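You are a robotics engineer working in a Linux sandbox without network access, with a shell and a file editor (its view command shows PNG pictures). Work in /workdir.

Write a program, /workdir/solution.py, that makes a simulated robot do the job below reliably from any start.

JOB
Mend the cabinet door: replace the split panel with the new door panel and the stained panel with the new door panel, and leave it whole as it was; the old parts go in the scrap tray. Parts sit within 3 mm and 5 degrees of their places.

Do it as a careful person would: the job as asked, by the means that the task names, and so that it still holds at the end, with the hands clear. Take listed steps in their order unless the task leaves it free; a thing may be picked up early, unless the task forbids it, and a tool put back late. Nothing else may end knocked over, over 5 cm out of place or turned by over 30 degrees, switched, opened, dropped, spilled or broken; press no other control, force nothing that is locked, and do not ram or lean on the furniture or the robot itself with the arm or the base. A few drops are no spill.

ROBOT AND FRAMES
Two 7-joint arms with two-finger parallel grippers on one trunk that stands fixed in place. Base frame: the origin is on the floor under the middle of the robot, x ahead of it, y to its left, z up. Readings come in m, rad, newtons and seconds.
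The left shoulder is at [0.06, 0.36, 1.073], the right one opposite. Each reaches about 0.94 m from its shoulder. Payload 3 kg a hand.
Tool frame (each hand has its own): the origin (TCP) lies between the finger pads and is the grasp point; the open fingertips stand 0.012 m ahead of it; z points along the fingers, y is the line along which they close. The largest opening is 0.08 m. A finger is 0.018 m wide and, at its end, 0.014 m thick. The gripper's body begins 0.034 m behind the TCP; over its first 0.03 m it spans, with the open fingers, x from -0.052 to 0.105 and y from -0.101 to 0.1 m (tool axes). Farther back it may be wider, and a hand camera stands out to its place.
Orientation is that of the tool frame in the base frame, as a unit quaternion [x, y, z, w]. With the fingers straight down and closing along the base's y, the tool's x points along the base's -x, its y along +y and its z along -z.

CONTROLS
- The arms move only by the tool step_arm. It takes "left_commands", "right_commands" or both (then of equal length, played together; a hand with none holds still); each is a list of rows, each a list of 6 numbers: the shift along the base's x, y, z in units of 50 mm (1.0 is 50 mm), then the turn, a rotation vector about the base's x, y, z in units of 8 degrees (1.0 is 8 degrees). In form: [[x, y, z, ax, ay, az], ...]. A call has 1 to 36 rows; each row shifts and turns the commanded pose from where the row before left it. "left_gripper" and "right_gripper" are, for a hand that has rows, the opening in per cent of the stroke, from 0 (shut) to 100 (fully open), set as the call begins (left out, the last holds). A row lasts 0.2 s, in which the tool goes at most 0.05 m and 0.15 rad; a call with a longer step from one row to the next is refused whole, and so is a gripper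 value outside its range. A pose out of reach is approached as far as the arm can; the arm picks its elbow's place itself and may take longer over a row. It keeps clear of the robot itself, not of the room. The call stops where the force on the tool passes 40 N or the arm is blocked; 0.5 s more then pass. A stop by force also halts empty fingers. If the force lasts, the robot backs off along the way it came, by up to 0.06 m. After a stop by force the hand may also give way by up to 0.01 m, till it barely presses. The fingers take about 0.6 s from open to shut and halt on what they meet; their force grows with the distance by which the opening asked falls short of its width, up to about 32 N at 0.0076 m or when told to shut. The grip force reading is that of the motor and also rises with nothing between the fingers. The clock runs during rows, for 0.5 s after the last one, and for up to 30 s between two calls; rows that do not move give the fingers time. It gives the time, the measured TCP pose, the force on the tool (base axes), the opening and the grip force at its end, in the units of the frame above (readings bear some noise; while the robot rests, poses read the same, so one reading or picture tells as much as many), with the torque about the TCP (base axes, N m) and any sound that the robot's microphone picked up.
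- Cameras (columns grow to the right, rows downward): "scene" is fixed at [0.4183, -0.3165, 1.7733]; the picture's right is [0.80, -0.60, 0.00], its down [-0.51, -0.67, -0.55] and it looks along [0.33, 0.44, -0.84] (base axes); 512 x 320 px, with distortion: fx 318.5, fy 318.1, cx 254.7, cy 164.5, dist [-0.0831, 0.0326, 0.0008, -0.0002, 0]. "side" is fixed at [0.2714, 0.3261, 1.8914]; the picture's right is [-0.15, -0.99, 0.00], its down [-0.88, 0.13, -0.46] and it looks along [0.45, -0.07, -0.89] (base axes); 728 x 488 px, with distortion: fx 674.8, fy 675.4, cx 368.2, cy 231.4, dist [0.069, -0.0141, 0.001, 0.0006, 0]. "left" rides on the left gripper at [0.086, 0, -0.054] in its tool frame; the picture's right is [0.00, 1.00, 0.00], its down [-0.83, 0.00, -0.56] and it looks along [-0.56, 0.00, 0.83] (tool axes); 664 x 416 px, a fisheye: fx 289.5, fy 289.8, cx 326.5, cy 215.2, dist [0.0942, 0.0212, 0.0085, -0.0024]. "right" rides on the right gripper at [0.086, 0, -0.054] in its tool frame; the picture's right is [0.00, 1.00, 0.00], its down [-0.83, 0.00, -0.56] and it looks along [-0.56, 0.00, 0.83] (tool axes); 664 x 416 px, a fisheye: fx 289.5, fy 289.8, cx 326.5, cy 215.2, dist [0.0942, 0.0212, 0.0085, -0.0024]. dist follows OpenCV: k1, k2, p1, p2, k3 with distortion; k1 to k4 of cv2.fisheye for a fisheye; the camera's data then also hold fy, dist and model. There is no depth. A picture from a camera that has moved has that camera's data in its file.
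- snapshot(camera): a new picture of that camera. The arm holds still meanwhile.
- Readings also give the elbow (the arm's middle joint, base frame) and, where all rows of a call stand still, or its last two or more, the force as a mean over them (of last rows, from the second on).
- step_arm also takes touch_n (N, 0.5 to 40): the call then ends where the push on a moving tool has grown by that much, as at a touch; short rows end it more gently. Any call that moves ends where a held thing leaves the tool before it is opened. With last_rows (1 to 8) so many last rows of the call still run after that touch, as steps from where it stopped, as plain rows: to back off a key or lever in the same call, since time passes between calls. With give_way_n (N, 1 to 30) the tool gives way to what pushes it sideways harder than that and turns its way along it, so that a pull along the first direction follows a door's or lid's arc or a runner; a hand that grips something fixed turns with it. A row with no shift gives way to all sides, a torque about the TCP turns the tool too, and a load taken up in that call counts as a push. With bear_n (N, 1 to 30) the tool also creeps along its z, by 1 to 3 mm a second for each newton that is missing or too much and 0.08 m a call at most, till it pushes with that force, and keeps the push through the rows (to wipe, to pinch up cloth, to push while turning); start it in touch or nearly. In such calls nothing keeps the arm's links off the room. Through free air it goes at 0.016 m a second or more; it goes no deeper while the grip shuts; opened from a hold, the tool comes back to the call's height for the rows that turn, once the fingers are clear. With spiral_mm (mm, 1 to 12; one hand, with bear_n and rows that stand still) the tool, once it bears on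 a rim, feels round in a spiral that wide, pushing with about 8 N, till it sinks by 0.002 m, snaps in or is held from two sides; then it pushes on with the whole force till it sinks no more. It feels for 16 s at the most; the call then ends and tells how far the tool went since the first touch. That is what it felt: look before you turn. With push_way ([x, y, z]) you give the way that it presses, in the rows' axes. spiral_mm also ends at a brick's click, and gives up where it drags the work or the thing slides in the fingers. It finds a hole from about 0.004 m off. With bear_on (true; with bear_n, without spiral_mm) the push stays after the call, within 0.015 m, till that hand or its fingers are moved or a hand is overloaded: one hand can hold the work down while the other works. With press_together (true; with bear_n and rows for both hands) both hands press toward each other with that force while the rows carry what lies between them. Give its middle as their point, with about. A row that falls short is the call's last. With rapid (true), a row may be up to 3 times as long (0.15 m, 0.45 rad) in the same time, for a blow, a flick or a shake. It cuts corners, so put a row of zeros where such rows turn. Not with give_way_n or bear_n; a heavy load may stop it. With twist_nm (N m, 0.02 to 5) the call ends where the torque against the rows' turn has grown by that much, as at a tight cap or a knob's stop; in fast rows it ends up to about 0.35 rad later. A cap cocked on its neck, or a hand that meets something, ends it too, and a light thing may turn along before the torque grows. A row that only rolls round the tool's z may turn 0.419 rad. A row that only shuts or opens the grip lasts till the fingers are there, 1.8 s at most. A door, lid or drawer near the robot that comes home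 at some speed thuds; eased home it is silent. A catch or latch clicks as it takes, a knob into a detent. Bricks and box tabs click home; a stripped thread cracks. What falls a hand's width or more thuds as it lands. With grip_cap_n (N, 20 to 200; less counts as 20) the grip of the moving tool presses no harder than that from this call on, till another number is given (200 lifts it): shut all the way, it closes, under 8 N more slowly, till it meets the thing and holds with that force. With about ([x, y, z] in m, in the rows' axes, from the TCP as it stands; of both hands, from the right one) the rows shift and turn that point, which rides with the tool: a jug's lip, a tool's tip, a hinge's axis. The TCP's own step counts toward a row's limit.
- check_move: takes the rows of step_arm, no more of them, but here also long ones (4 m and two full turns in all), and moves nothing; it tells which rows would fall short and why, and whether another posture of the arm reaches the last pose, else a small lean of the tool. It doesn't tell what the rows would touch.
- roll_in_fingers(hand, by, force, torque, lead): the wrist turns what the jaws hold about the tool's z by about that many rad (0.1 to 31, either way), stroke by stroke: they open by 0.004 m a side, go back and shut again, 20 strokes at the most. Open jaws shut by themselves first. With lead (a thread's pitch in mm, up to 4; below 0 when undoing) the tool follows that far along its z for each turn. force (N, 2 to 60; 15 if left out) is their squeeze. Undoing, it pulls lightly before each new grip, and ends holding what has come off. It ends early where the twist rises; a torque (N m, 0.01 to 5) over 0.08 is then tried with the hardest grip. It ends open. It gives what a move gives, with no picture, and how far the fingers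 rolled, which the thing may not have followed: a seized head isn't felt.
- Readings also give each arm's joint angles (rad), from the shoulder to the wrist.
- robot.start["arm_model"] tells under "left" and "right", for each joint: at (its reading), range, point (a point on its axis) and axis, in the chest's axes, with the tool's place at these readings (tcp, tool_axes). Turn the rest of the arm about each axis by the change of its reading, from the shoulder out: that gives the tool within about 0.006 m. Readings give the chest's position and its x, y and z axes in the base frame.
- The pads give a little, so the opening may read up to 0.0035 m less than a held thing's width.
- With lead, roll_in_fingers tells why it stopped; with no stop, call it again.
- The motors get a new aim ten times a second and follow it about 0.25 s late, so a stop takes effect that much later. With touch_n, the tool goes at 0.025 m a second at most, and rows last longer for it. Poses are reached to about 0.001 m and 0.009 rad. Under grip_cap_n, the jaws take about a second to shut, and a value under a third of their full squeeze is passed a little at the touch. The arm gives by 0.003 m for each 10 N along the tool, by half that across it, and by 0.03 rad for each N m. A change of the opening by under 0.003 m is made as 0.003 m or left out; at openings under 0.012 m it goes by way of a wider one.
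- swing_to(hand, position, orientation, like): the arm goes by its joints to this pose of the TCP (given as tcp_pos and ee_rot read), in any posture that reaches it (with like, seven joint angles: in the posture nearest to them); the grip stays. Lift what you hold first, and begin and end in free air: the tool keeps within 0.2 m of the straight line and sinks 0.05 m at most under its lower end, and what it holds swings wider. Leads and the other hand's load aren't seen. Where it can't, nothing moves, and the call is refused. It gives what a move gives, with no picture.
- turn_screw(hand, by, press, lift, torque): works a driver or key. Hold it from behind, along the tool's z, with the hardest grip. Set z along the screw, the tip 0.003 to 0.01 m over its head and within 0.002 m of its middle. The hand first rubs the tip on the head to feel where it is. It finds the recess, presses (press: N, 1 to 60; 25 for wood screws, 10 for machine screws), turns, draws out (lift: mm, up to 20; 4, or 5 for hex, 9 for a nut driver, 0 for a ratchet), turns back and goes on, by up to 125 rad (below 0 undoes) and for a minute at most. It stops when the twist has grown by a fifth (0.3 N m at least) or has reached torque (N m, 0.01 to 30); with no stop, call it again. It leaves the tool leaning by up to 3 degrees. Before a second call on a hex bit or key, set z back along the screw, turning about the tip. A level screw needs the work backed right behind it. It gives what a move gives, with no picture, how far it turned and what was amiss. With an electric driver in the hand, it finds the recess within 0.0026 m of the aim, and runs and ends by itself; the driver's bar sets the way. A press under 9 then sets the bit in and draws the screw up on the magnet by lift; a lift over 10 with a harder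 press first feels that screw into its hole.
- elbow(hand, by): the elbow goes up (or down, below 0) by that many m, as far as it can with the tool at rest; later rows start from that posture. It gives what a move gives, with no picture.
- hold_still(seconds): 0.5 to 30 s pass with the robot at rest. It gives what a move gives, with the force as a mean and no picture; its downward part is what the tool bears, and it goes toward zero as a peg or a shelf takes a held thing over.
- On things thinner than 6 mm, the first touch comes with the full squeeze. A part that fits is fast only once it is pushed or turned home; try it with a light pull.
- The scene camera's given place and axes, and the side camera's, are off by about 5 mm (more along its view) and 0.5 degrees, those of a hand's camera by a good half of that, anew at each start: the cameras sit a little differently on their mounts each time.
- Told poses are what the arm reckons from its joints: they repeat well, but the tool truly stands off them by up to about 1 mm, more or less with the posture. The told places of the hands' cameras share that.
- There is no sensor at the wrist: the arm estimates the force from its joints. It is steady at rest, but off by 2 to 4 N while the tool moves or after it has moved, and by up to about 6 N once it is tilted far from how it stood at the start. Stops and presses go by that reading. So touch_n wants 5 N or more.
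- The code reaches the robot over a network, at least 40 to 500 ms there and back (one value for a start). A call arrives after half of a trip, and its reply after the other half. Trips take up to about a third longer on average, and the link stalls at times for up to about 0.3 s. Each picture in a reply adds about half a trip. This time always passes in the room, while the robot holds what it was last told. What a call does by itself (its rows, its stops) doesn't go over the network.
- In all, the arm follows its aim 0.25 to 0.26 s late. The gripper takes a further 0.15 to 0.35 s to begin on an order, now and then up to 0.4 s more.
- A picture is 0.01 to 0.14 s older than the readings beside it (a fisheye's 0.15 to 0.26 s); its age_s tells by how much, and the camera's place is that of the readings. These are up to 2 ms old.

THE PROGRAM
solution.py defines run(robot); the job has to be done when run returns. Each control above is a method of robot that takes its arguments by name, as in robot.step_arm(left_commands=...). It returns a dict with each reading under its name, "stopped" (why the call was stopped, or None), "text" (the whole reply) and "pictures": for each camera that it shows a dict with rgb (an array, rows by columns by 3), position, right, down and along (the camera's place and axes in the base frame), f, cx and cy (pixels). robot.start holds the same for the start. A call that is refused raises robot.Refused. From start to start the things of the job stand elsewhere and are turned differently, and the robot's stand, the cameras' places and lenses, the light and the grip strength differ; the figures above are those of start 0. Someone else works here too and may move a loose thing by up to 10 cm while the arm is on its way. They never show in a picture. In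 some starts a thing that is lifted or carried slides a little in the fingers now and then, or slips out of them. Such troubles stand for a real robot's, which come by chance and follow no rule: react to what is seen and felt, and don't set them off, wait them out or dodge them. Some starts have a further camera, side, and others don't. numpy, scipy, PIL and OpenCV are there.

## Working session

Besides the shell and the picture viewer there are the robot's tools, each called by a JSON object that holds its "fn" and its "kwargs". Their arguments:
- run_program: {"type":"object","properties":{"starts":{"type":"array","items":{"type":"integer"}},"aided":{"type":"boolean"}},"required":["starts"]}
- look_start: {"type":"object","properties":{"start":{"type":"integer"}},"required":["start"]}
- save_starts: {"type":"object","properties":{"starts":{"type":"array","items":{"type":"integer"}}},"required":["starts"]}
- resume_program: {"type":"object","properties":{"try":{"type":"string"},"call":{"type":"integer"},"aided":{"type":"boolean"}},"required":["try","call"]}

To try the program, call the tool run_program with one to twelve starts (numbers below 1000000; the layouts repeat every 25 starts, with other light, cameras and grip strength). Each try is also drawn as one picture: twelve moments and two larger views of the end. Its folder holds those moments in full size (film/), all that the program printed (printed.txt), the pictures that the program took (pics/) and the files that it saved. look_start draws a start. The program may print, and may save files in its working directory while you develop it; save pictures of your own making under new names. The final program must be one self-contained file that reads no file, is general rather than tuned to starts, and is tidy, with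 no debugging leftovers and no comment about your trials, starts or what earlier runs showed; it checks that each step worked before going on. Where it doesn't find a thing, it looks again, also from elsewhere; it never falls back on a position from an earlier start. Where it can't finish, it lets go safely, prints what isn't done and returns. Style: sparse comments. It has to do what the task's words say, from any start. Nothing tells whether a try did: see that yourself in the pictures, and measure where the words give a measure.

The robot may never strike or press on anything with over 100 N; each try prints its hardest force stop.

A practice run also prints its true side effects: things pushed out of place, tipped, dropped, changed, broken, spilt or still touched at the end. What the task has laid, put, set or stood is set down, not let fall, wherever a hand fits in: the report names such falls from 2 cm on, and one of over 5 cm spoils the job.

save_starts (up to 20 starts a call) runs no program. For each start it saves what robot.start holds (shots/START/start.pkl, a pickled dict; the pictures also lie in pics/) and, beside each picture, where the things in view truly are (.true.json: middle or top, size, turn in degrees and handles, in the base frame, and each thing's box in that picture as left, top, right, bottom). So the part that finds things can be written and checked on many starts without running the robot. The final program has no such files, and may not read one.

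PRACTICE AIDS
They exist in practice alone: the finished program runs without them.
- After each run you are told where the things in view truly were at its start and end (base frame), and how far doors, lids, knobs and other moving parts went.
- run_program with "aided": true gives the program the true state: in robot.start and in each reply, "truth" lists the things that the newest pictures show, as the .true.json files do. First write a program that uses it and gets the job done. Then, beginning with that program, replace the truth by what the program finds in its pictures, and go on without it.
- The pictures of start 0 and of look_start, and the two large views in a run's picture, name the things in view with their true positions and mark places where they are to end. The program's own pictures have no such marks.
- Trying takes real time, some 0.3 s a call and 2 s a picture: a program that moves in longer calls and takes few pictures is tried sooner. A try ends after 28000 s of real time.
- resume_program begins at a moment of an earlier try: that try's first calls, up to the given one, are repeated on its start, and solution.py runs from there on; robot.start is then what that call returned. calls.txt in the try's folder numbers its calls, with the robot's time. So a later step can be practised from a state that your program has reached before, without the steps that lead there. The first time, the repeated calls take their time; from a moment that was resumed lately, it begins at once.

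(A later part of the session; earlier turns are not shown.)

```bash
cd /workdir && cat src/f_job.py src/dbg.py src/z_drop.py src/z_cfg.py
```

```text
# ---------------------------------------------------------------- the job

LEAN = 30
SWAY = (0.0012, 0, 0), (0, 0.0012, 0)


class Job(Retriever):
    def persist(self, step, *arguments):
        """Carry a step out, from wherever an earlier attempt left things."""
        for attempt in range(8):
            try:
                if not self.held:
                    self.work_with(self.cell.left)
                return step(*arguments, attempt)
            except Miss as miss:
                note('MISS', step.__name__, miss)
                last = miss
        raise Trouble(last)

    def aside(self, attempt):
        """A different small offset for each attempt at a narrow fit."""
        return 0.0012 * np.array([(0, 0), (0.5, -1), (-0.5, 1), (0, 0), (-1, -0.5), (1, 0.5), (0, -2), (0, 2)][attempt])

    def find_damage(self, attempt):
        """The seats of the split and the stained panel."""
        view = self.look_at_front((0, 0.04, -0.04)[attempt % 3])
        marks = [marking(view, panel) for panel in self.panels]
        note('marks', np.round(marks, 3), 'door', mm(self.door), 'mounts', mm(self.arm.mount.pose), mm(self.eye.mount.pose))
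        sound, split, stained = np.argsort(marks)
        if not marks[sound] < MARKED < marks[split]:
            raise Miss("the damaged panels cannot be told from the sound one")
        return split, stained

    # Opening the door

    def in_hole(self, peg):
        if peg is not self.held:
            self.find(peg)
            x, y, z = carry(inv(self.frame.pose @ PEG_SEATS[self.pegs.index(peg)]), peg.pose[:3, 3])
            peg.rest_on(self.frame if x > -0.02 and np.hypot(y, z) < 0.006 else None)
        return peg.base is self.frame

    def draw_peg(self, peg, attempt):
        if self.in_hole(peg):
            self.grasp(peg)
            if not self.shove(self.door @ PEG_SEATS[self.pegs.index(peg)] @ shift(-0.032), pace=0.003):
                self.let_go(self.frame)
                raise Miss("a peg does not come out")
        self.pick(peg)
        self.set_down()

    def lift_rail(self, attempt):
        self.find(self.rail)
        if self.held or self.rail.pose[2, 3] > self.bench[2, 3] + 0.07:
            self.pick(self.rail)
            self.set_down()

    def line_up(self, seat, attempt):
        """Bring the held part over its seat and measure it there. Gives its pose when seated, if the hand fits there."""
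        part = self.held

        def fitting():
            return self.facings(part, seat, inv(part.local), self.arm.gap)

        facing = (fitting() + [np.eye(4)])[0]
        self.bring(raised(self.door @ seat @ facing, self.clear_height(part, self.door @ seat, 0.028)))
        if not self.inspect(attempt):
            raise Miss("the held part cannot be made out")
        if not any(np.allclose(T, facing) for T in fitting()):
            self.set_down()
            raise Miss("the part had shifted in the fingers")
        return self.frame.pose @ seat @ facing

    def scrap_places(self, half):
        """Where the foot of a panel with these half sizes can go in the tray, the best place first."""
        tray = self.tray.pose @ turn("z", 180 * (self.tray.pose[0, 0] < 0))
        taken = np.array([carry(inv(tray), p.pose[:3, 3])[1] for p in self.panels if p.base is self.tray])
        rows = sorted((0.047, 0, -0.047, 0.024, -0.024), key=lambda y: np.maximum(0, 0.09 - abs(y - taken)).sum())
        for yaw, y, x in product((0, -10, -20, 10, 20), rows, (0.066, 0.058, 0.035)):
            foot = shift(x, y, TRAY_FLOOR + 0.012 * any(abs(y - taken) < 0.042 + half[1])) @ turn("z", yaw)
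            if (abs(carry(foot, lattice((0, -2 * half[2] - 0.01), (-half[1], half[1]), 0))) < (0.082, 0.095, 1)).all():
                yield tray @ foot

    def lay_down_path(self, foot, local, height, low):
        """Tool poses: with the panel leaning on its foot, then as the open lower finger lets it sink."""
        path = [foot @ shift(z=0.002) @ turn("y", -LEAN) @ shift(z=height / 2) @ inv(local)]
        start = inv(foot) @ path[0]
        ledge = carry(start, [0, 0.04 * np.sign(-start[0, 1]), PAD_Z[0]])
        radius, first = np.hypot(ledge[0], ledge[2]), np.arctan2(-ledge[0], ledge[2])
        for angle in np.linspace(first, np.arccos(low / radius), 4)[1:]:
            path.append(foot @ shift(-radius * np.sin(angle) - ledge[0], 0, radius * np.cos(angle) - ledge[2]) @ start)
        pivot = foot @ shift(-radius * np.sin(angle), 0, radius * np.cos(angle))
        overhang = max(height - radius, 0)
        return path + [pivot @ shift(-0.013 - overhang, 0, 0.002) @ turn("y", 7) @ inv(pivot) @ path[-1]]

    def hanging_panel(self):
        """A box round the held panel that lies about in line with the fingers: its pose in the hand, and its half sizes."""
        twins = [self.held.local @ T for T in turns((0, 180), "x", (0, 90, 180, 270))]
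        local = min(twins, key=lambda T: T[2, 2] - self.arm.side * T[0, 1])
        tip = np.degrees(np.arcsin(local[2, 1]))
        local = local @ turn("x", tip - np.clip(tip, -8, 8))
        return local, abs(inv(local) @ self.held.local)[:3, :3] @ PANEL_HALF

    def carry_low(self):
        """Carry the held panel along the door's front, just above the bench and behind the rail."""
        def lane(y, height):
            local, half = self.hanging_panel()
            return self.bench @ shift(-0.092, y, height) @ turn("y", -13) @ shift(z=half[2]) @ inv(local)

        panel, first = self.held, np.clip(carry(inv(self.bench), self.held.pose[:3, 3])[1], -0.11, 0.03)
        self.approach(self.rail, lambda: [lane(first, 0.065)])
        for height in 0.012, 0.026:
            path = [lane(y, height) for y in np.linspace(first, -0.11, 9)]
            if all(self.suits(T, self.arm.gap, margin=0.004) and self.room_for(panel, T @ panel.local) > 0.004 for T in path):
                note('lane', height)
                if self.arm.move(path[0], pace=0.005, touch_n=8):
                    self.arm.travel(path[-1], pace=0.03)
                self.check_grip()
                break
        self.go(lane(-0.25, 0.066))

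    def scrap_plan(self):
        """The tool's path that lays the held panel in the tray, and where the panel will then lie."""
        local, half = self.hanging_panel()
        for stretch, low, foot in product((0.7, 0.71), (0.029, 0.033, 0.04, 0.05), list(self.scrap_places(half))):
            path = self.lay_down_path(foot, local, 2 * half[2], low)
            if (all(self.arm.reaches(T, stretch) for T in path + [raised(path[0], 0.08)])
                    and all(self.room_at(T, 0.08, ignore=self.panels) > 0.002 for T in path)):
                note('locate scrap', low, mm(inv(self.tray.pose) @ foot), stretch)
                return path, foot @ shift(0.0145 - half[2], 0, PANEL_HALF[0]) @ turn("y", -90) @ inv(local) @ self.held.local
        raise Trouble("the scrap tray is out of reach")

    def in_tray(self, panel):
        self.find(panel)
        inside = panel is not self.held and (abs(carry(inv(self.tray.pose), panel.pose[:3, 3])) < (0.06, 0.08, 0.04)).all()
        if inside:
            panel.rest_on(self.tray)
        return inside

    def scrap(self, index, attempt):
        def hover():
            return [raised(self.scrap_plan()[0][0], 0.065)]

        panel, seat = self.panels[index], PANEL_SEATS[index]
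        if panel.base is None and not attempt:
            self.hunt(panel)
        if self.in_tray(panel):
            return
        self.pick(panel)
        if np.linalg.norm((panel.pose - self.door @ seat)[:2, 3]) < 0.02:
            self.inspect(attempt)
        if carry(inv(self.bench), panel.pose[:3, 3])[1] > -0.18:
            self.carry_low()
        self.approach(self.tray, hover)
        if self.arm is self.cell.left and (attempt or self.held_gap < 0.008) and self.inspect(attempt):
            self.go(*hover())
        arm, (path, lying) = self.arm, self.scrap_plan()
        if arm.move(raised(path[0], 0.012), pace=0.01, touch_n=8):
            arm.move(path[0], pace=0.002, touch_n=6)
        self.check_grip()
        note('feed tray', round(1000 * (arm.pose[2, 3] - path[0][2, 3]), 1))
        if arm.pose[2, 3] > path[0][2, 3] + 0.03:
            arm.travel(raised(path[0], 0.08), pace=0.01)
            raise Miss("the panel does not come down in the tray")
        panel.rest_on(None)
        self.held = None
        for opening in 0.03, 0.055, 0.08:
            arm.move(opening=opening, wait=1)
        arm.move(*path[1:], pace=0.004, touch_n=10, wait=2)
        arm.travel(raised(arm.aim, 0.09), pace=0.02)
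        view = self.look()
        score = best_fit(panel, [shift(x) @ lying for x in (0, 0.01, -0.015)], lambda: self.match(panel, [view], (8, 8, 3, 5, 5, 6)), 0.75)
        note('match tray', round(score, 2), mm(inv(lying) @ panel.pose))
        if score < 0.45:
            self.lose(panel)
        if not self.in_tray(panel):
            raise Miss("an old panel is not in the tray")

    # Closing it

    def settle(self, seat, goal, height, slack):
        """Let go of the held part if it is down in its seat; otherwise take it out again."""
        part = self.held
        short = part.pose[2, 3] - goal[2, 3]
        note('feed short', round(short * 1000, 1))
        if short > slack:
            self.shove(raised(part.pose, height - short), pace=0.005)
            raise Miss("the part caught on its way in")
        if self.arm.gap > 0.03:  # The lower fingertip lets the rail down in front of the panels.
            self.arm.grip(self.arm.gap + 0.008)
            back = self.arm.aim @ shift(z=-0.014)
            self.arm.move(back, raised(back, -0.018), pace=0.003, touch_n=8)
        self.let_go(self.frame)
        part.local = seat

    def seated(self, part, seat, view):
        """Whether a view of the door's front shows a part down in its seat."""
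        score = best_fit(part, [self.frame.pose @ raised(seat, height) for height in (0, 0.007, 0.016)],
                         lambda: share(fit([(view, part)], {part: (0, 0.5, 4, 2, 0, 0)}, self.things)))
        proud = part.points()[:, 2].max() - Thing(part.solids, seat, self.frame).points()[:, 2].max()
        note('seated', round(score, 2), mm(inv(seat) @ part.local), round(1000 * proud, 1))
        if score < 0.35:
            self.lose(part)
        return score >= 0.35 and proud < 0.0035

    def fit_panel(self, panel, index, attempt):
        seat = PANEL_SEATS[index]
        self.pick(panel, seat)
        goal, side = self.line_up(seat, attempt), np.sign(seat[1, 3])
        # The panel's foot passes the stile's top, the muntins' tops and the end of the stile's slot.
        entries = [(0.149, 0.141, 0), (0.113, 0.106, 0.0003), (0.106, 0.098, -0.0008)] if side else [(0.113, 0.104, 0)]
        aim, path = shift(*self.aside(attempt)) @ goal, []
        for top, bottom, y in entries:
            path += [shift(0, side * y, top) @ aim] + wiggle(shift(0, side * y, top) @ aim, shift(0, side * y, bottom) @ aim, *SWAY)
        self.arm.travel(raised(path[0], 0.005) @ inv(panel.local), pace=0.01)
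        self.shove(*path, raised(aim, -0.0015), pace=0.003, touch_n=9)
        self.settle(seat, goal, entries[0][0] + 0.005, 0.0045)
        if not self.seated(panel, seat, self.look_at_front(seat[1, 3])):
            raise Miss("a new panel is not down in its seat")
        panel.local = seat

    def fit_rail(self, attempt):
        rail = self.rail
        self.pick(rail, RAIL_SEAT)
        goal = self.line_up(RAIL_SEAT, attempt)
        aim = shift(self.aside(attempt)[0]) @ self.frame.pose @ RAIL_SEAT
        facing, short = inv(self.frame.pose @ RAIL_SEAT) @ goal, 0.028 * (self.arm.gap > 0.03)

        def pose(y, height, tilt):
            return aim @ shift(0, y, height) @ turn("x", tilt) @ facing

        # One end goes in first and is drawn against its stile, which lines the other end up.
        self.arm.travel(pose(0.003, 0.059, 3) @ inv(rail.local), pace=0.01)
        if self.shove(*wiggle(pose(0.003, 0.055, 3), pose(0.003, 0.046, 3), *SWAY), pose(0.003, 0.042, 3), pace=0.002, touch_n=9):
            self.shove(pose(-0.0018, 0.042, 3), pace=0.0006, touch_n=6)
            y = carry(inv(aim), rail.pose[:3, 3])[1] - 0.0005
            note('rail y', round(y * 1000, 1))
            self.shove(*wiggle(pose(y, 0.042, 3), pose(y, 0.035, 0), SWAY[0], (0, 0, 0)), pose(y + 0.0005, short - 0.0015, 0),
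                       pace=0.002, touch_n=12)
        self.gauge([self.look()])
        self.settle(RAIL_SEAT, raised(goal, short), 0.06 - short, 0.002)
        if not self.seated(rail, RAIL_SEAT, self.look_at_front()):
            raise Miss("the rail is not down in its seat")
        rail.local = RAIL_SEAT

    def start_peg(self, peg):
        """Take a peg from the bench and push it into its hole as far as the grip will."""
        arm, seat = self.arm, PEG_SEATS[self.pegs.index(peg)]
        self.pick(peg)
        if apart(peg.local, inv(PEG_GRIP))[1] > 20:
            self.set_down()
            raise Miss("a peg had to be taken anew")
        self.bring(self.door @ seat @ shift(-0.036))
        self.gauge([self.look()])
        hole = self.frame.pose @ seat

        def depth():
            return carry(inv(hole), peg.pose[:3, 3])[0]

        def along(distance):
            return shift(*distance * hole[:3, 0]) @ peg.pose

        arm.travel(hole @ shift(-0.025) @ inv(peg.local), pace=0.006)
        self.shove(*wiggle(hole @ shift(-0.022), hole @ shift(-0.011), SWAY[1], (0, 0, 0.0012)), hole @ shift(-0.008), pace=0.002, touch_n=9)
        for _ in range(2):
            if depth() < -0.0105:
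                arm.move(wait=2, bear_n=9, spiral_mm=3, push_way=hole[:3, 0].tolist())
        self.check_grip()
        note('peg depth', round(depth() * 1000, 1))
        if depth() < -0.0115:
            self.shove(along(-0.032 - depth()), pace=0.004)
            raise Miss("a peg does not enter its hole")
        self.shove(along(0.003 - depth()), pace=0.0015, touch_n=12)
        note('snap', arm.heard("snap"))
        self.shove(along(-0.0015), pace=0.003)
        self.let_go(self.frame)

    def fit_peg(self, peg, attempt):
        arm, seat = self.arm, PEG_SEATS[self.pegs.index(peg)]
        if not self.in_hole(peg):
            self.start_peg(peg)
        above = raised(self.door @ seat @ PEG_GRIP, 0.055)
        self.go(above, 0.036)
        # The side of the shut fingers presses it home.
        home, back = self.frame.pose @ seat @ shift(-0.029, 0, 0.003), self.standing_out(peg, self.look()) + 0.008
        self.go(home @ shift(-back, 0, 0.03) @ DOWN, 0)
        if arm.move(home @ shift(-back) @ DOWN, pace=0.004, touch_n=8):
            arm.move(home @ shift(0.009) @ DOWN, pace=0.0015, touch_n=33 if attempt else 28)
            note('snap', arm.heard("snap"))
        arm.travel(home @ shift(-back, 0, 0.01) @ DOWN, pace=0.005)
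        self.go(above, 0.036)
        if self.standing_out(peg, self.look()) > 0.0015:
            raise Miss("a peg does not go home")

    def check_door(self, attempt):
        view = self.look_at_front((0, 0.04, -0.04)[attempt % 3], 0.14)
        marks = [marking(view, Thing(PANEL, self.frame.pose @ seat)) for seat in PANEL_SEATS]
        note('marks', np.round(marks, 3))
        if max(marks) > MARKED:
            raise Miss("a panel in the door does not look sound")

    def steps(self):
        """The job's steps, as (what it is, method, arguments)."""
        split, stained = self.persist(self.find_damage)
        first, second = sorted(self.spares, key=lambda p: p.pose[0, 3])
        return [("draw the first peg", self.draw_peg, self.pegs[0]),
                ("draw the second peg", self.draw_peg, self.pegs[1]),
                ("lift the rail off", self.lift_rail),
                ("scrap the split panel", self.scrap, split),
                ("fit the first new panel", self.fit_panel, first, split),
                ("scrap the stained panel", self.scrap, stained),
                ("fit the second new panel", self.fit_panel, second, stained),
                ("put the rail back", self.fit_rail),
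                ("put the first peg back", self.fit_peg, self.pegs[0]),
                ("put the second peg back", self.fit_peg, self.pegs[1]),
                ("check the door", self.check_door)]

    def can_wait(self, step, *arguments):
        """Whether a step that is held up may be left till the others are done."""
        return not self.held and (step == self.fit_peg or step == self.scrap and not self.panels[arguments[0]].base)

    def mend(self):
        steps, waiting = [("find the parts and mend the door",)], 0
        try:
            self.persist(self.survey)
            steps = self.steps()
            while steps:
                try:
                    self.persist(*steps[0][1:])
                    steps, waiting = steps[1:], 0
                except Trouble as trouble:
                    note('MISS waits', trouble)
                    steps, waiting = steps[1:] + steps[:1], waiting + 1
                    if waiting == len(steps) or not self.can_wait(*steps[-1][1:]):
                        raise
        except Trouble as trouble:
            self.stand_down()
            print(f"Stopped because {trouble}. Not done: {', '.join(step[0] for step in steps)}.")


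def run(robot):
    Job(robot).mend()


# ---- development only
import pickle as _pk, sys as _sys, os as _os
_LOG = []
def note(*a):
    with open('log.txt', 'a') as f: print(*a, file=f)

_call = Cell.call
def _dbg_call(self, control, **a):
    r = _call(self, control, **a)
    fr = _sys._getframe(1); names = []
    while fr and len(names) < 6:
        n = fr.f_code.co_name
        if n not in ('call', 'run', '<listcomp>'): names.append('%s:%d' % (n, fr.f_lineno) if len(names) else n)
        if n == 'run': break
        fr = fr.f_back
    e = dict(r); e['where'] = names; e['control'] = control; e['args'] = a
    e['mounts'] = (self.left.mount.pose.copy(), self.right.mount.pose.copy())
    with open('log.pkl', 'ab') as f: _pk.dump(e, f)
    _LOG.append(1)
    if control != 'snapshot':
        h = 'right' if 'right_commands' in a or a.get('hand') == 'right' else 'left'
        extra = [l[:110] for l in r['text'].split('\n') if not l.startswith(('left', 'right', 'chest', 'clock', 'stops so'))]
        note('#%d %.0fs' % (len(_LOG), r['clock']), '<'.join(names[1:4]), h[0], r[h + '_tcp_pos'], 'F', r[h + '_contact_force'], 'g', r[h + '_finger_gap'], *extra)
    return r
Cell.call = _dbg_call
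np.set_printoptions(suppress=True, linewidth=200)
def mm(T):
    s = six_of(T); return np.r_[s[:3] * 1000, np.degrees(s[3:])].round(1)


# ---- development only: let a part fall somewhere on its way, and end after that step
class _Done(BaseException): pass
def run(robot):
    J = Job(robot)
    rng = np.random.default_rng(int(np.asarray(robot.start['pictures']['left']['rgb'], int).sum()) % 100000 + DROP_SEED)
    what = DROP_WHAT[rng.integers(len(DROP_WHAT))]
    name, lo, hi = what
    S = dict(left=rng.uniform(lo, hi), done=False, step=None)
    call = Cell.call
    def dropping(self, control, **a):
        rows = a.get('left_commands')
        if S['done'] or rows is None or not J.held or S['step'] != name: return call(self, control, **a)
        d = np.cumsum(np.linalg.norm(np.array(rows)[:, :3], axis=1) * 0.05)
        if d[-1] < S['left']:
            S['left'] -= d[-1]; return call(self, control, **a)
        k = int(np.searchsorted(d, S['left'])); S['done'] = True
        if k: call(self, control, left_commands=rows[:k])
        rest = (rows[k:k + 3] + [[0] * 6] * 3)[:4]
        r = call(self, control, left_commands=rest, left_gripper=(J.held_gap + 0.008) / 0.08 * 100)
        r = call(self, control, left_commands=[[0] * 6] * 4, left_gripper=0)
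        note('DROP', name, r['left_tcp_pos'], r['left_finger_gap'])
        r['stopped'] = 'lost'
        return r
    Cell.call = dropping
    steps = J.steps
    def wrapped():
        out = []
        for n, f, *a in steps():
            if S['step'] is None and DROP_STOP and out and out[-1][0] == name: break
            out.append((n, f, *a))
        names = {(f.__name__, *map(id, a)): n for n, f, *a in out}
        persist = J.persist
        def p(f, *a):
            S['step'] = names.get((f.__name__, *map(id, a))); return persist(f, *a)
        J.persist = p
        return out
    J.steps = wrapped
    J.mend()

DROP_SEED, DROP_STOP = 3, False
DROP_WHAT = [("scrap the split panel", 0.17, 0.88)]
```

```bash
cd /workdir && cat lg.sh pv.py; ls runs/059_start16 runs/059_start16/film; ./lg.sh 059_start16 66 130 | cut -c1-200
```

```text
#!/bin/bash
# lg.sh RUN [from [to]] : log without plain travels
awk -v a=${2:-0} -v b=${3:-99999} '/^#/{n=substr($1,2)+0} n>=a&&n<=b' runs/$1/log.txt | sed 's/ hardest press of base, trunk or arm so far: [0-9]* N//; s/stopped in row [0-9]* ([a-z]* hand): the force on the tool changed.*/TOUCH/; s/; the commanded.*//; s/:[0-9]*//g; s/<persist//' | awk '!/^#/ || !/travel<go|travel<inspect/ || /stopped|leant|heard/' | sed 's/  */ /g' | cut -c1-170
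"pv.py RUN x0 y0 x1 y1 zoom cols [first last]: crops of all snapshots of the last run (rotated 180)"
import sys,os; from off import *
run=sys.argv[1]; run=sorted(os.listdir('runs'))[-1] if run=='-' else run
x0,y0,x1,y1=map(int,sys.argv[2:6]); z=float(sys.argv[6]); n=int(sys.argv[7])
ims=[]
for e in log(run):
    if e['control']=='snapshot':
        im=list(e['pictures'].values())[0]['rgb'][y0:y1,x0:x1][::-1,::-1]
        ims.append(cv2.resize((255*(im/255.)**.7).astype(np.uint8),None,fx=z,fy=z,interpolation=cv2.INTER_CUBIC))
if len(sys.argv)>8: ims=ims[int(sys.argv[8]):int(sys.argv[9])]
save('a',grid(ims,n)); print(len(ims))
runs/059_start16:
calls.txt
film
film.png
log.pkl
log.txt
pics
printed.txt
solution.py

runs/059_start16/film:
00_0s.png
01_20s.png
02_40s.png
03_67s.png
04_87s.png
05_106s.png
06_133s.png
07_161s.png
08_200s.png
09_255s.png
10_310s.png
11_364s.png
gauge 0.74 [-0.2 -3. 1.2 0.3 -0.3 -0. ]
#69 144s move<travel<go l [0.6002, 0.3379, 1.0487] F [0.9, 1.6, 0.9] g 0.0199 heard thud
#70 146s move<travel<go l [0.6001, 0.3379, 1.0487] F [0.7, 1.5, 1.0] g 0.0 heard thud
DROP scrap the split panel [0.6001, 0.3379, 1.0487] 0.0
#71 148s move<back_off<go l [0.6005, 0.3381, 1.0787] F [0.1, -0.1, 1.0] g 0.0
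MISS scrap a part slipped out of the fingers
locate pale 3 0.92 [ 639.8 309.8 754.3 138. 1.7 -113.6]
MISS waits a fallen panel has to wait till the rail is off the bench
match tan 0.81 0.7 0.2
grip [ -0. -20. 27.5 0. 0. 180. ] 0.012
#80 181s move<travel<grasp l [0.6066, 0.5704, 0.8687] F [0.5, -0.3, 0.6] g 0.0336
#81 184s move<grasp<pick l [0.6065, 0.5712, 0.8287] F [1.6, 0.3, 1.6] g 0.0336
#82 186s move<grip<grasp l [0.6067, 0.571, 0.8288] F [1.8, 0.5, 1.6] g 0.012
#83 189s move<shove<pick l [0.6061, 0.5707, 0.8889] F [-0.1, -0.2, -0.9] g 0.012
gauge 0.75 [-0.2 -1.8 1.7 0.4 -0.2 -0.1]
#89 202s move<travel<fit_panel l [0.7102, 0.3735, 1.0205] F [-1.0, 1.0, 0.5] g 0.012
#90 208s move<shove<fit_panel l [0.7106, 0.3745, 0.9921] F [0.5, -0.1, -0.5] g 0.012
#91 215s move<shove<fit_panel l [0.7106, 0.3734, 0.972] F [0.3, -0.5, -0.4] g 0.012
#92 221s move<shove<fit_panel l [0.7103, 0.3733, 0.9458] F [0.2, 0.0, 0.6] g 0.012
#93 227s move<shove<fit_panel l [0.7107, 0.3723, 0.8681] F [-0.9, -0.2, 7.5] g 0.012
feed short 1.8
#94 229s move<grip<let_go l [0.7106, 0.3724, 0.868] F [1.3, 0.6, 0.7] g 0.0339
#95 232s move<travel<let_go l [0.7106, 0.374, 0.9248] F [1.0, 0.4, -0.4] g 0.0339
seated 0.76 [ 0. -0. -0.2 -0.1 0. -0. ] -0.1
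match red 1 0.5 0.0
grip [ 0. 0. 27.5 0. 0. 0. ] 0.012
#100 241s move<travel<grasp l [0.7102, 0.2906, 0.9086] F [-0.3, -0.5, 0.6] g 0.0336
#101 244s move<grasp<pick l [0.7105, 0.2902, 0.8679] F [0.5, -0.2, 0.9] g 0.0336
#102 246s move<grip<grasp l [0.7104, 0.29, 0.8679] F [-0.5, 0.9, 1.1] g 0.012
#103 251s move<shove<pick l [0.7104, 0.2909, 0.9974] F [0.4, -0.2, 0.3] g 0.012
gauge 0.84 [ 0.3 -0.8 2.3 -0.3 0.1 -0.2]
match red 0.0 0.0 0.0
locate red 3 0.21 [716.5 291.5 910. 0.3 3.4 0.4]
locate red 4 0.13 [714.6 290.7 910.6 0.4 9. 0.4]
locate red 5 0.03 [716.6 290.6 928.8 7.6 2.6 0.4]
locate red 6 0.16 [719.9 288.9 909. 0.5 -4.7 0.5]
locate red 7 0.26 [703.7 306.4 816.7 0.1 -85.5 -0. ]
locate red 8 0.15 [714.8 291.1 910.5 0.3 8.5 0.3]
locate red 9 0.38 [708.6 294.7 806.3 -1.2 16.7 -1.1]
MISS waits a part is nowhere to be seen
```

View /workdir/runs/059_start16/film.png

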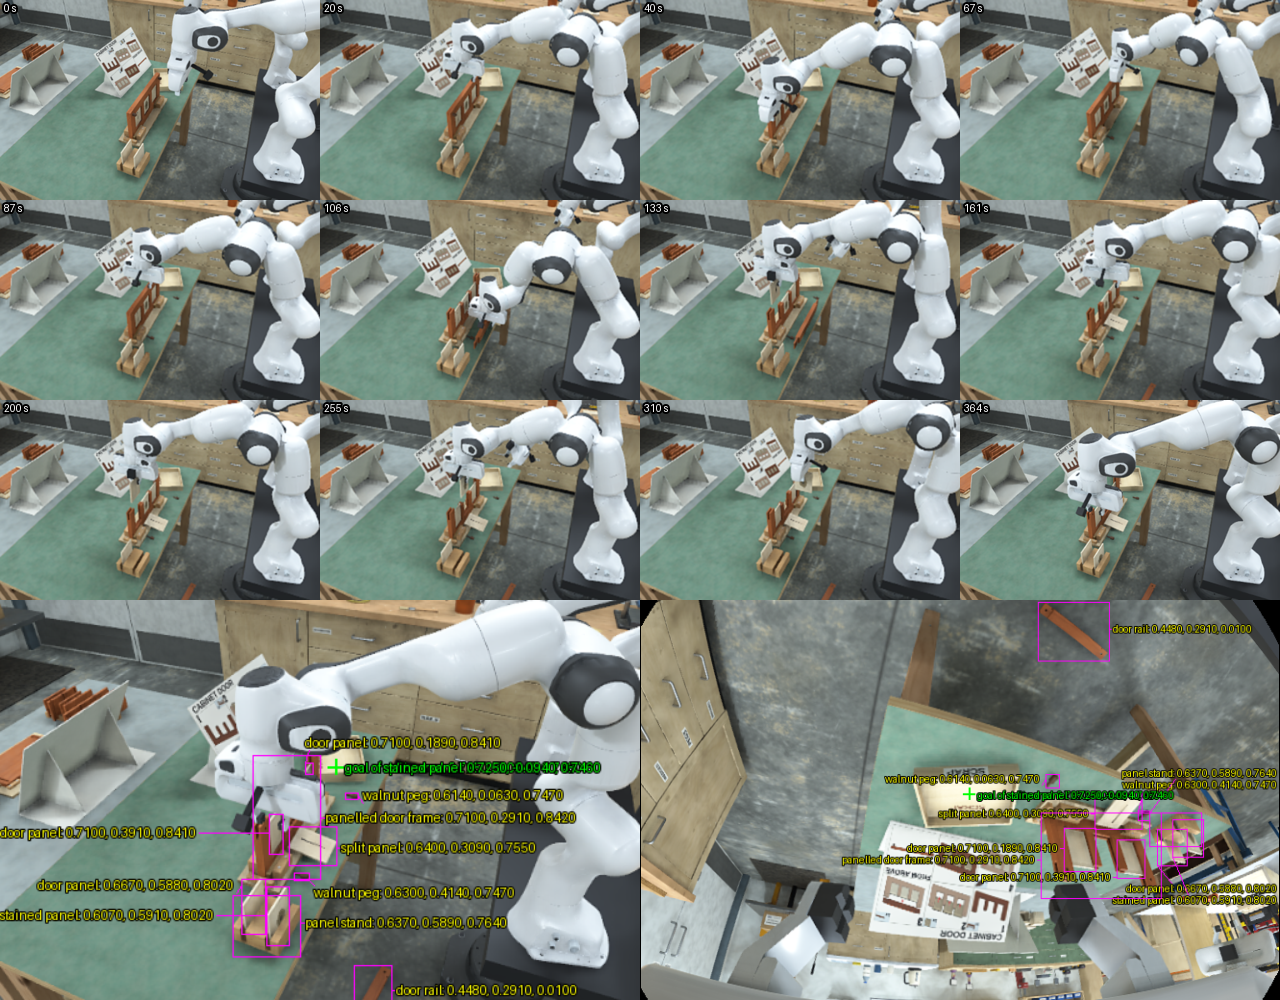

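```bash
cd /workdir && sed -n 1,400p runs/059_start16/log.txt | awk '/^#/{n=substr($1,2)+0} n>=50&&n<=112' | cut -c1-170 | sed 's/  */ /g' | grep -v '^#[0-9]* [0-9]*s move<shove<fit' | head -70
```

```text
#50 97s move:610<shove:1127<pick:1122 l [0.711, 0.2909, 0.969] F [0.5, -0.3, -0.6] g 0.021
#51 100s move:610<travel:621<go:791 l [0.5874, 0.291, 0.7893] F [1.6, 1.1, 0.2] g 0.021
gauge 0.8 [ 0.4 -0.1 1.5 0. 0.2 -0. ]
#53 103s move:610<set_down:1170<lift_rail:1524 l [0.5869, 0.2906, 0.7641] F [0.2, 0.5, -0.6] g 0.021
#54 104s move:610<set_down:1171<lift_rail:1524 l [0.587, 0.2909, 0.7548] F [0.3, -1.5, -0.1] g 0.021
#55 106s move:610<grip:655<let_go:1140 l [0.5871, 0.2911, 0.7537] F [0.3, -0.5, 0.4] g 0.0431
#56 108s move:610<travel:621<let_go:1141 l [0.587, 0.2909, 0.8137] F [0.2, -0.4, 0.6] g 0.0431
match set 0.92 [0.4 0. 0.1 0. 0. 0.2]
#58 116s move:610<travel:621<go:791 l [0.71, 0.3724, 0.9331] F [0.4, -0.1, 0.1] g 0.0339
match red 1 1.4 0.0
grip [ -0. -20. 27.5 0. 0. 180. ] 0.012
#60 118s move:610<travel:621<grasp:1105 l [0.7086, 0.3731, 0.9078] F [1.8, -0.1, 0.5] g 0.0339
#61 121s move:610<grasp:1106<pick:1121 l [0.709, 0.3734, 0.8679] F [-0.6, 0.3, 1.9] g 0.0339
#62 123s move:610<grip:655<grasp:1107 l [0.7092, 0.3735, 0.8681] F [0.2, 0.8, 1.6] g 0.012
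#63 129s move:610<shove:1127<pick:1122 l [0.7091, 0.3736, 1.0337] F [2.1, -0.4, -0.1] g 0.012
#64 133s move:610<travel:621<inspect:1003 r [0.5308, 0.1705, 1.1209] F [-2.4, 0.7, 0.5] g 0.0801
#67 136s move:610<travel:621<inspect:1005 r [0.359, -0.2599, 1.1203] F [-0.8, 0.5, -0.2] g 0.0801
gauge 0.74 [-0.2 -3. 1.2 0.3 -0.3 -0. ]
#68 143s move:610<travel:621<go:791 l [0.6137, 0.3419, 1.0481] F [0.8, 0.9, 0.8] g 0.012
#69 144s move:610<travel:621<go:791 l [0.6002, 0.3379, 1.0487] F [0.9, 1.6, 0.9] g 0.0199 heard: thud
#70 146s move:610<travel:621<go:791 l [0.6001, 0.3379, 1.0487] F [0.7, 1.5, 1.0] g 0.0 heard: thud
DROP scrap the split panel [0.6001, 0.3379, 1.0487] 0.0
#71 148s move:610<back_off:644<go:793 l [0.6005, 0.3381, 1.0787] F [0.1, -0.1, 1.0] g 0.0
MISS scrap a part slipped out of the fingers
#72 151s move:610<travel:621<go:791 l [0.6112, 0.3214, 1.0392] F [-1.7, -0.7, 0.9] g 0.0801
#74 155s move:610<travel:621<go:791 l [0.6306, 0.2216, 1.0388] F [1.1, 1.2, 0.4] g 0.0801
#76 161s move:610<travel:621<go:791 l [0.6613, 0.3704, 1.0392] F [0.4, -0.9, 0.6] g 0.0801
locate pale 3 0.92 [ 639.8 309.8 754.3 138. 1.7 -113.6]
MISS waits a fallen panel has to wait till the rail is off the bench
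#78 179s move:610<travel:621<go:791 l [0.6057, 0.5709, 0.8937] F [1.2, -0.6, 1.4] g 0.0336
match tan 0.81 0.7 0.2
grip [ -0. -20. 27.5 0. 0. 180. ] 0.012
#80 181s move:610<travel:621<grasp:1105 l [0.6066, 0.5704, 0.8687] F [0.5, -0.3, 0.6] g 0.0336
#81 184s move:610<grasp:1106<pick:1121 l [0.6065, 0.5712, 0.8287] F [1.6, 0.3, 1.6] g 0.0336
#82 186s move:610<grip:655<grasp:1107 l [0.6067, 0.571, 0.8288] F [1.8, 0.5, 1.6] g 0.012
#83 189s move:610<shove:1127<pick:1122 l [0.6061, 0.5707, 0.8889] F [-0.1, -0.2, -0.9] g 0.012
#84 193s move:610<travel:621<go:791 l [0.71, 0.3713, 1.0419] F [-0.6, 0.7, -0.7] g 0.012
#85 196s move:610<travel:621<inspect:1003 r [0.5307, 0.1706, 1.1293] F [-2.7, -0.8, 0.8] g 0.0801
#88 200s move:610<travel:621<inspect:1005 r [0.3591, -0.2602, 1.1204] F [-0.8, 0.7, -0.5] g 0.0801
gauge 0.75 [-0.2 -1.8 1.7 0.4 -0.2 -0.1]
#89 202s move:610<travel:621<fit_panel:1683 l [0.7102, 0.3735, 1.0205] F [-1.0, 1.0, 0.5] g 0.012
#90 208s move:610<shove:1127<fit_panel:1684 l [0.7106, 0.3745, 0.9921] F [0.5, -0.1, -0.5] g 0.012
#91 215s move:610<shove:1127<fit_panel:1684 l [0.7106, 0.3734, 0.972] F [0.3, -0.5, -0.4] g 0.012
#92 221s move:610<shove:1127<fit_panel:1684 l [0.7103, 0.3733, 0.9458] F [0.2, 0.0, 0.6] g 0.012
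#93 227s move:610<shove:1127<fit_panel:1684 l [0.7107, 0.3723, 0.8681] F [-0.9, -0.2, 7.5] g 0.012
feed short 1.8
#94 229s move:610<grip:655<let_go:1140 l [0.7106, 0.3724, 0.868] F [1.3, 0.6, 0.7] g 0.0339
#95 232s move:610<travel:621<let_go:1141 l [0.7106, 0.374, 0.9248] F [1.0, 0.4, -0.4] g 0.0339
#96 235s move:610<travel:621<go:791 l [0.5907, 0.392, 1.0007] F [0.8, 1.4, 1.5] g 0.0801
seated 0.76 [ 0. -0. -0.2 -0.1 0. -0. ] -0.1
#98 240s move:610<travel:621<go:791 l [0.7105, 0.29, 0.9321] F [0.5, -0.6, 1.5] g 0.0336
match red 1 0.5 0.0
grip [ 0. 0. 27.5 0. 0. 0. ] 0.012
#100 241s move:610<travel:621<grasp:1105 l [0.7102, 0.2906, 0.9086] F [-0.3, -0.5, 0.6] g 0.0336
#101 244s move:610<grasp:1106<pick:1121 l [0.7105, 0.2902, 0.8679] F [0.5, -0.2, 0.9] g 0.0336
#102 246s move:610<grip:655<grasp:1107 l [0.7104, 0.29, 0.8679] F [-0.5, 0.9, 1.1] g 0.012
#103 251s move:610<shove:1127<pick:1122 l [0.7104, 0.2909, 0.9974] F [0.4, -0.2, 0.3] g 0.012
#104 255s move:610<travel:621<inspect:1003 r [0.5293, 0.1711, 1.0836] F [-2.5, 1.1, 0.9] g 0.0801
#105 256s move:610<travel:621<inspect:1003 r [0.5304, 0.1712, 1.0856] F [-2.1, 0.6, -0.1] g 0.0801
#108 260s move:610<travel:621<inspect:1005 r [0.3599, -0.2604, 1.1205] F [-2.0, 1.5, -0.7] g 0.0801
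gauge 0.84 [ 0.3 -0.8 2.3 -0.3 0.1 -0.2]
#109 264s move:610<travel:621<go:791 l [0.6002, 0.2915, 0.8815] F [0.7, 1.2, 2.0] g 0.012
match red 0.0 0.0 0.0
#111 268s move:610<travel:621<go:791 l [0.6102, 0.29, 1.0391] F [-0.1, -1.0, -0.3] g 0.012
```

```bash
cd /workdir && ./lg.sh 059_start18 66 90 | cut -c1-170; ./lg.sh 059_start18 112 135 | cut -c1-170;  ./lg.sh 059_start18 190 205 | cut -c1-170
```

```text
gauge 0.77 [-0.2 -0.1 1.9 -0.3 -0.1 0.1]
match red 0.91 0.7 0.0
lane 0.012
#70 147s move<carry_low<scrap l [0.5995, 0.3407, 0.8281] F [0.8, 2.0, -1.2] g 0.0119
#71 150s move<travel<carry_low l [0.5997, 0.2009, 0.828] F [-0.1, 3.1, -2.4] g 0.0119
DROP scrap the split panel [0.5997, 0.0605, 0.8971] 0.0
#75 156s move<back_off<go l [0.5995, 0.0607, 0.9277] F [1.0, 3.3, -1.8] g 0.0
MISS scrap a part slipped out of the fingers
locate pale 3 0.46 [716.5 388.3 886.1 5.8 4.1 -9.6]
locate pale 4 0.55 [ 762.7 -135.4 745.9 -49.4 80.3 52.2]
locate pale 5 0.41 [ 760.3 -137.6 747.3 -49.3 74. 52.7]
locate pale 6 0.55 [ 761.3 -138. 745.3 -49.7 76.5 53.1]
match tan 0.82 0.7 0.1
grip [ -0. -20. 27.5 0. 0. 180. ] 0.012
#112 308s move<grasp<pick l [0.7104, 0.29, 0.8683] F [0.6, -0.2, -0.4] g 0.0339
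#113 310s move<grip<grasp l [0.7102, 0.29, 0.8679] F [-0.1, 0.1, -1.4] g 0.0119
#114 315s move<shove<pick l [0.7101, 0.2894, 0.9981] F [0.0, 1.2, -4.8] g 0.0119
gauge 0.81 [ 0.1 -1. 1.8 0.5 0.1 0. ]
match red 0.89 0.3 0.0
lane 0.012
#121 329s move<carry_low<scrap l [0.6, 0.2891, 0.8291] F [0.2, 0.5, -1.9] g 0.0119
#122 331s move<travel<carry_low l [0.6006, 0.1809, 0.8289] F [-0.6, 0.9, -3.9] g 0.0119
locate scrap 0.029 [66. 24. 18. 0. 0. 0.] 0.7
match tray 0.9 0.5 0.0
locate scrap 0.029 [66. 24. 18. 0. 0. 0.] 0.7
locate scrap 0.029 [66. 24. 18. 0. 0. 0.] 0.7
#126 340s move<scrap l [0.7772, -0.0751, 0.841] F [-0.6, 2.1, -1.7] g 0.0119
#127 342s move<scrap l [0.7773, -0.0746, 0.8288] F [-0.8, 2.0, -0.6] g 0.0119
feed tray -0.2
#128 343s move<scrap l [0.7774, -0.0745, 0.8288] F [-1.1, 2.5, -0.6] g 0.0301
#129 344s move<scrap l [0.7774, -0.0745, 0.8287] F [-1.0, 2.4, -0.6] g 0.0549
#130 346s move<scrap l [0.7774, -0.0745, 0.8286] F [-1.1, 2.4, -0.6] g 0.0801
#131 350s move<scrap l [0.7425, -0.0591, 0.7998] F [0.4, 1.9, -0.8] g 0.0801
#132 352s move<travel<scrap l [0.7422, -0.0582, 0.8898] F [0.7, 1.8, -2.8] g 0.0801
match tray 0.69 [-0. 1.7 -2.8 -0.3 0.6 -0.1]
match tan 0.82 0.7 0.1
grip [ 0. -12. 27.5 0. 0. 0. ] 0.012
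#192 492s move<fit_peg l [0.662, 0.4484, 0.9133] F [0.7, 0.9, -1.5] g 0.0
#193 495s move<fit_peg l [0.6733, 0.4489, 0.9128] F [-25.0, -1.8, 0.3] g 0.0 heard snap
snap True
#194 496s move<travel<fit_peg l [0.6628, 0.4486, 0.9235] F [2.7, 1.3, -2.9] g 0.0
peg out 0.83 0.4
match brown 0.0 0.0 0.0
locate brown 1 0.87 [ 577.8 -107.3 746.5 0. 0. -77.8]
match brown 0.88 0.4 0.0
grip [-12.5 0. 6.1 0. 0. 90. ] 0.0148
#203 512s move<travel<grasp l [0.5756, -0.095, 0.7929] F [1.2, 2.3, -0.5] g 0.0364
#204 515s move<grasp<pick l [0.5756, -0.0946, 0.7522] F [-0.9, 3.3, -0.6] g 0.0364
#205 517s move<grip<grasp l [0.5758, -0.0946, 0.7524] F [-1.2, 3.3, -1.2] g 0.0136
```

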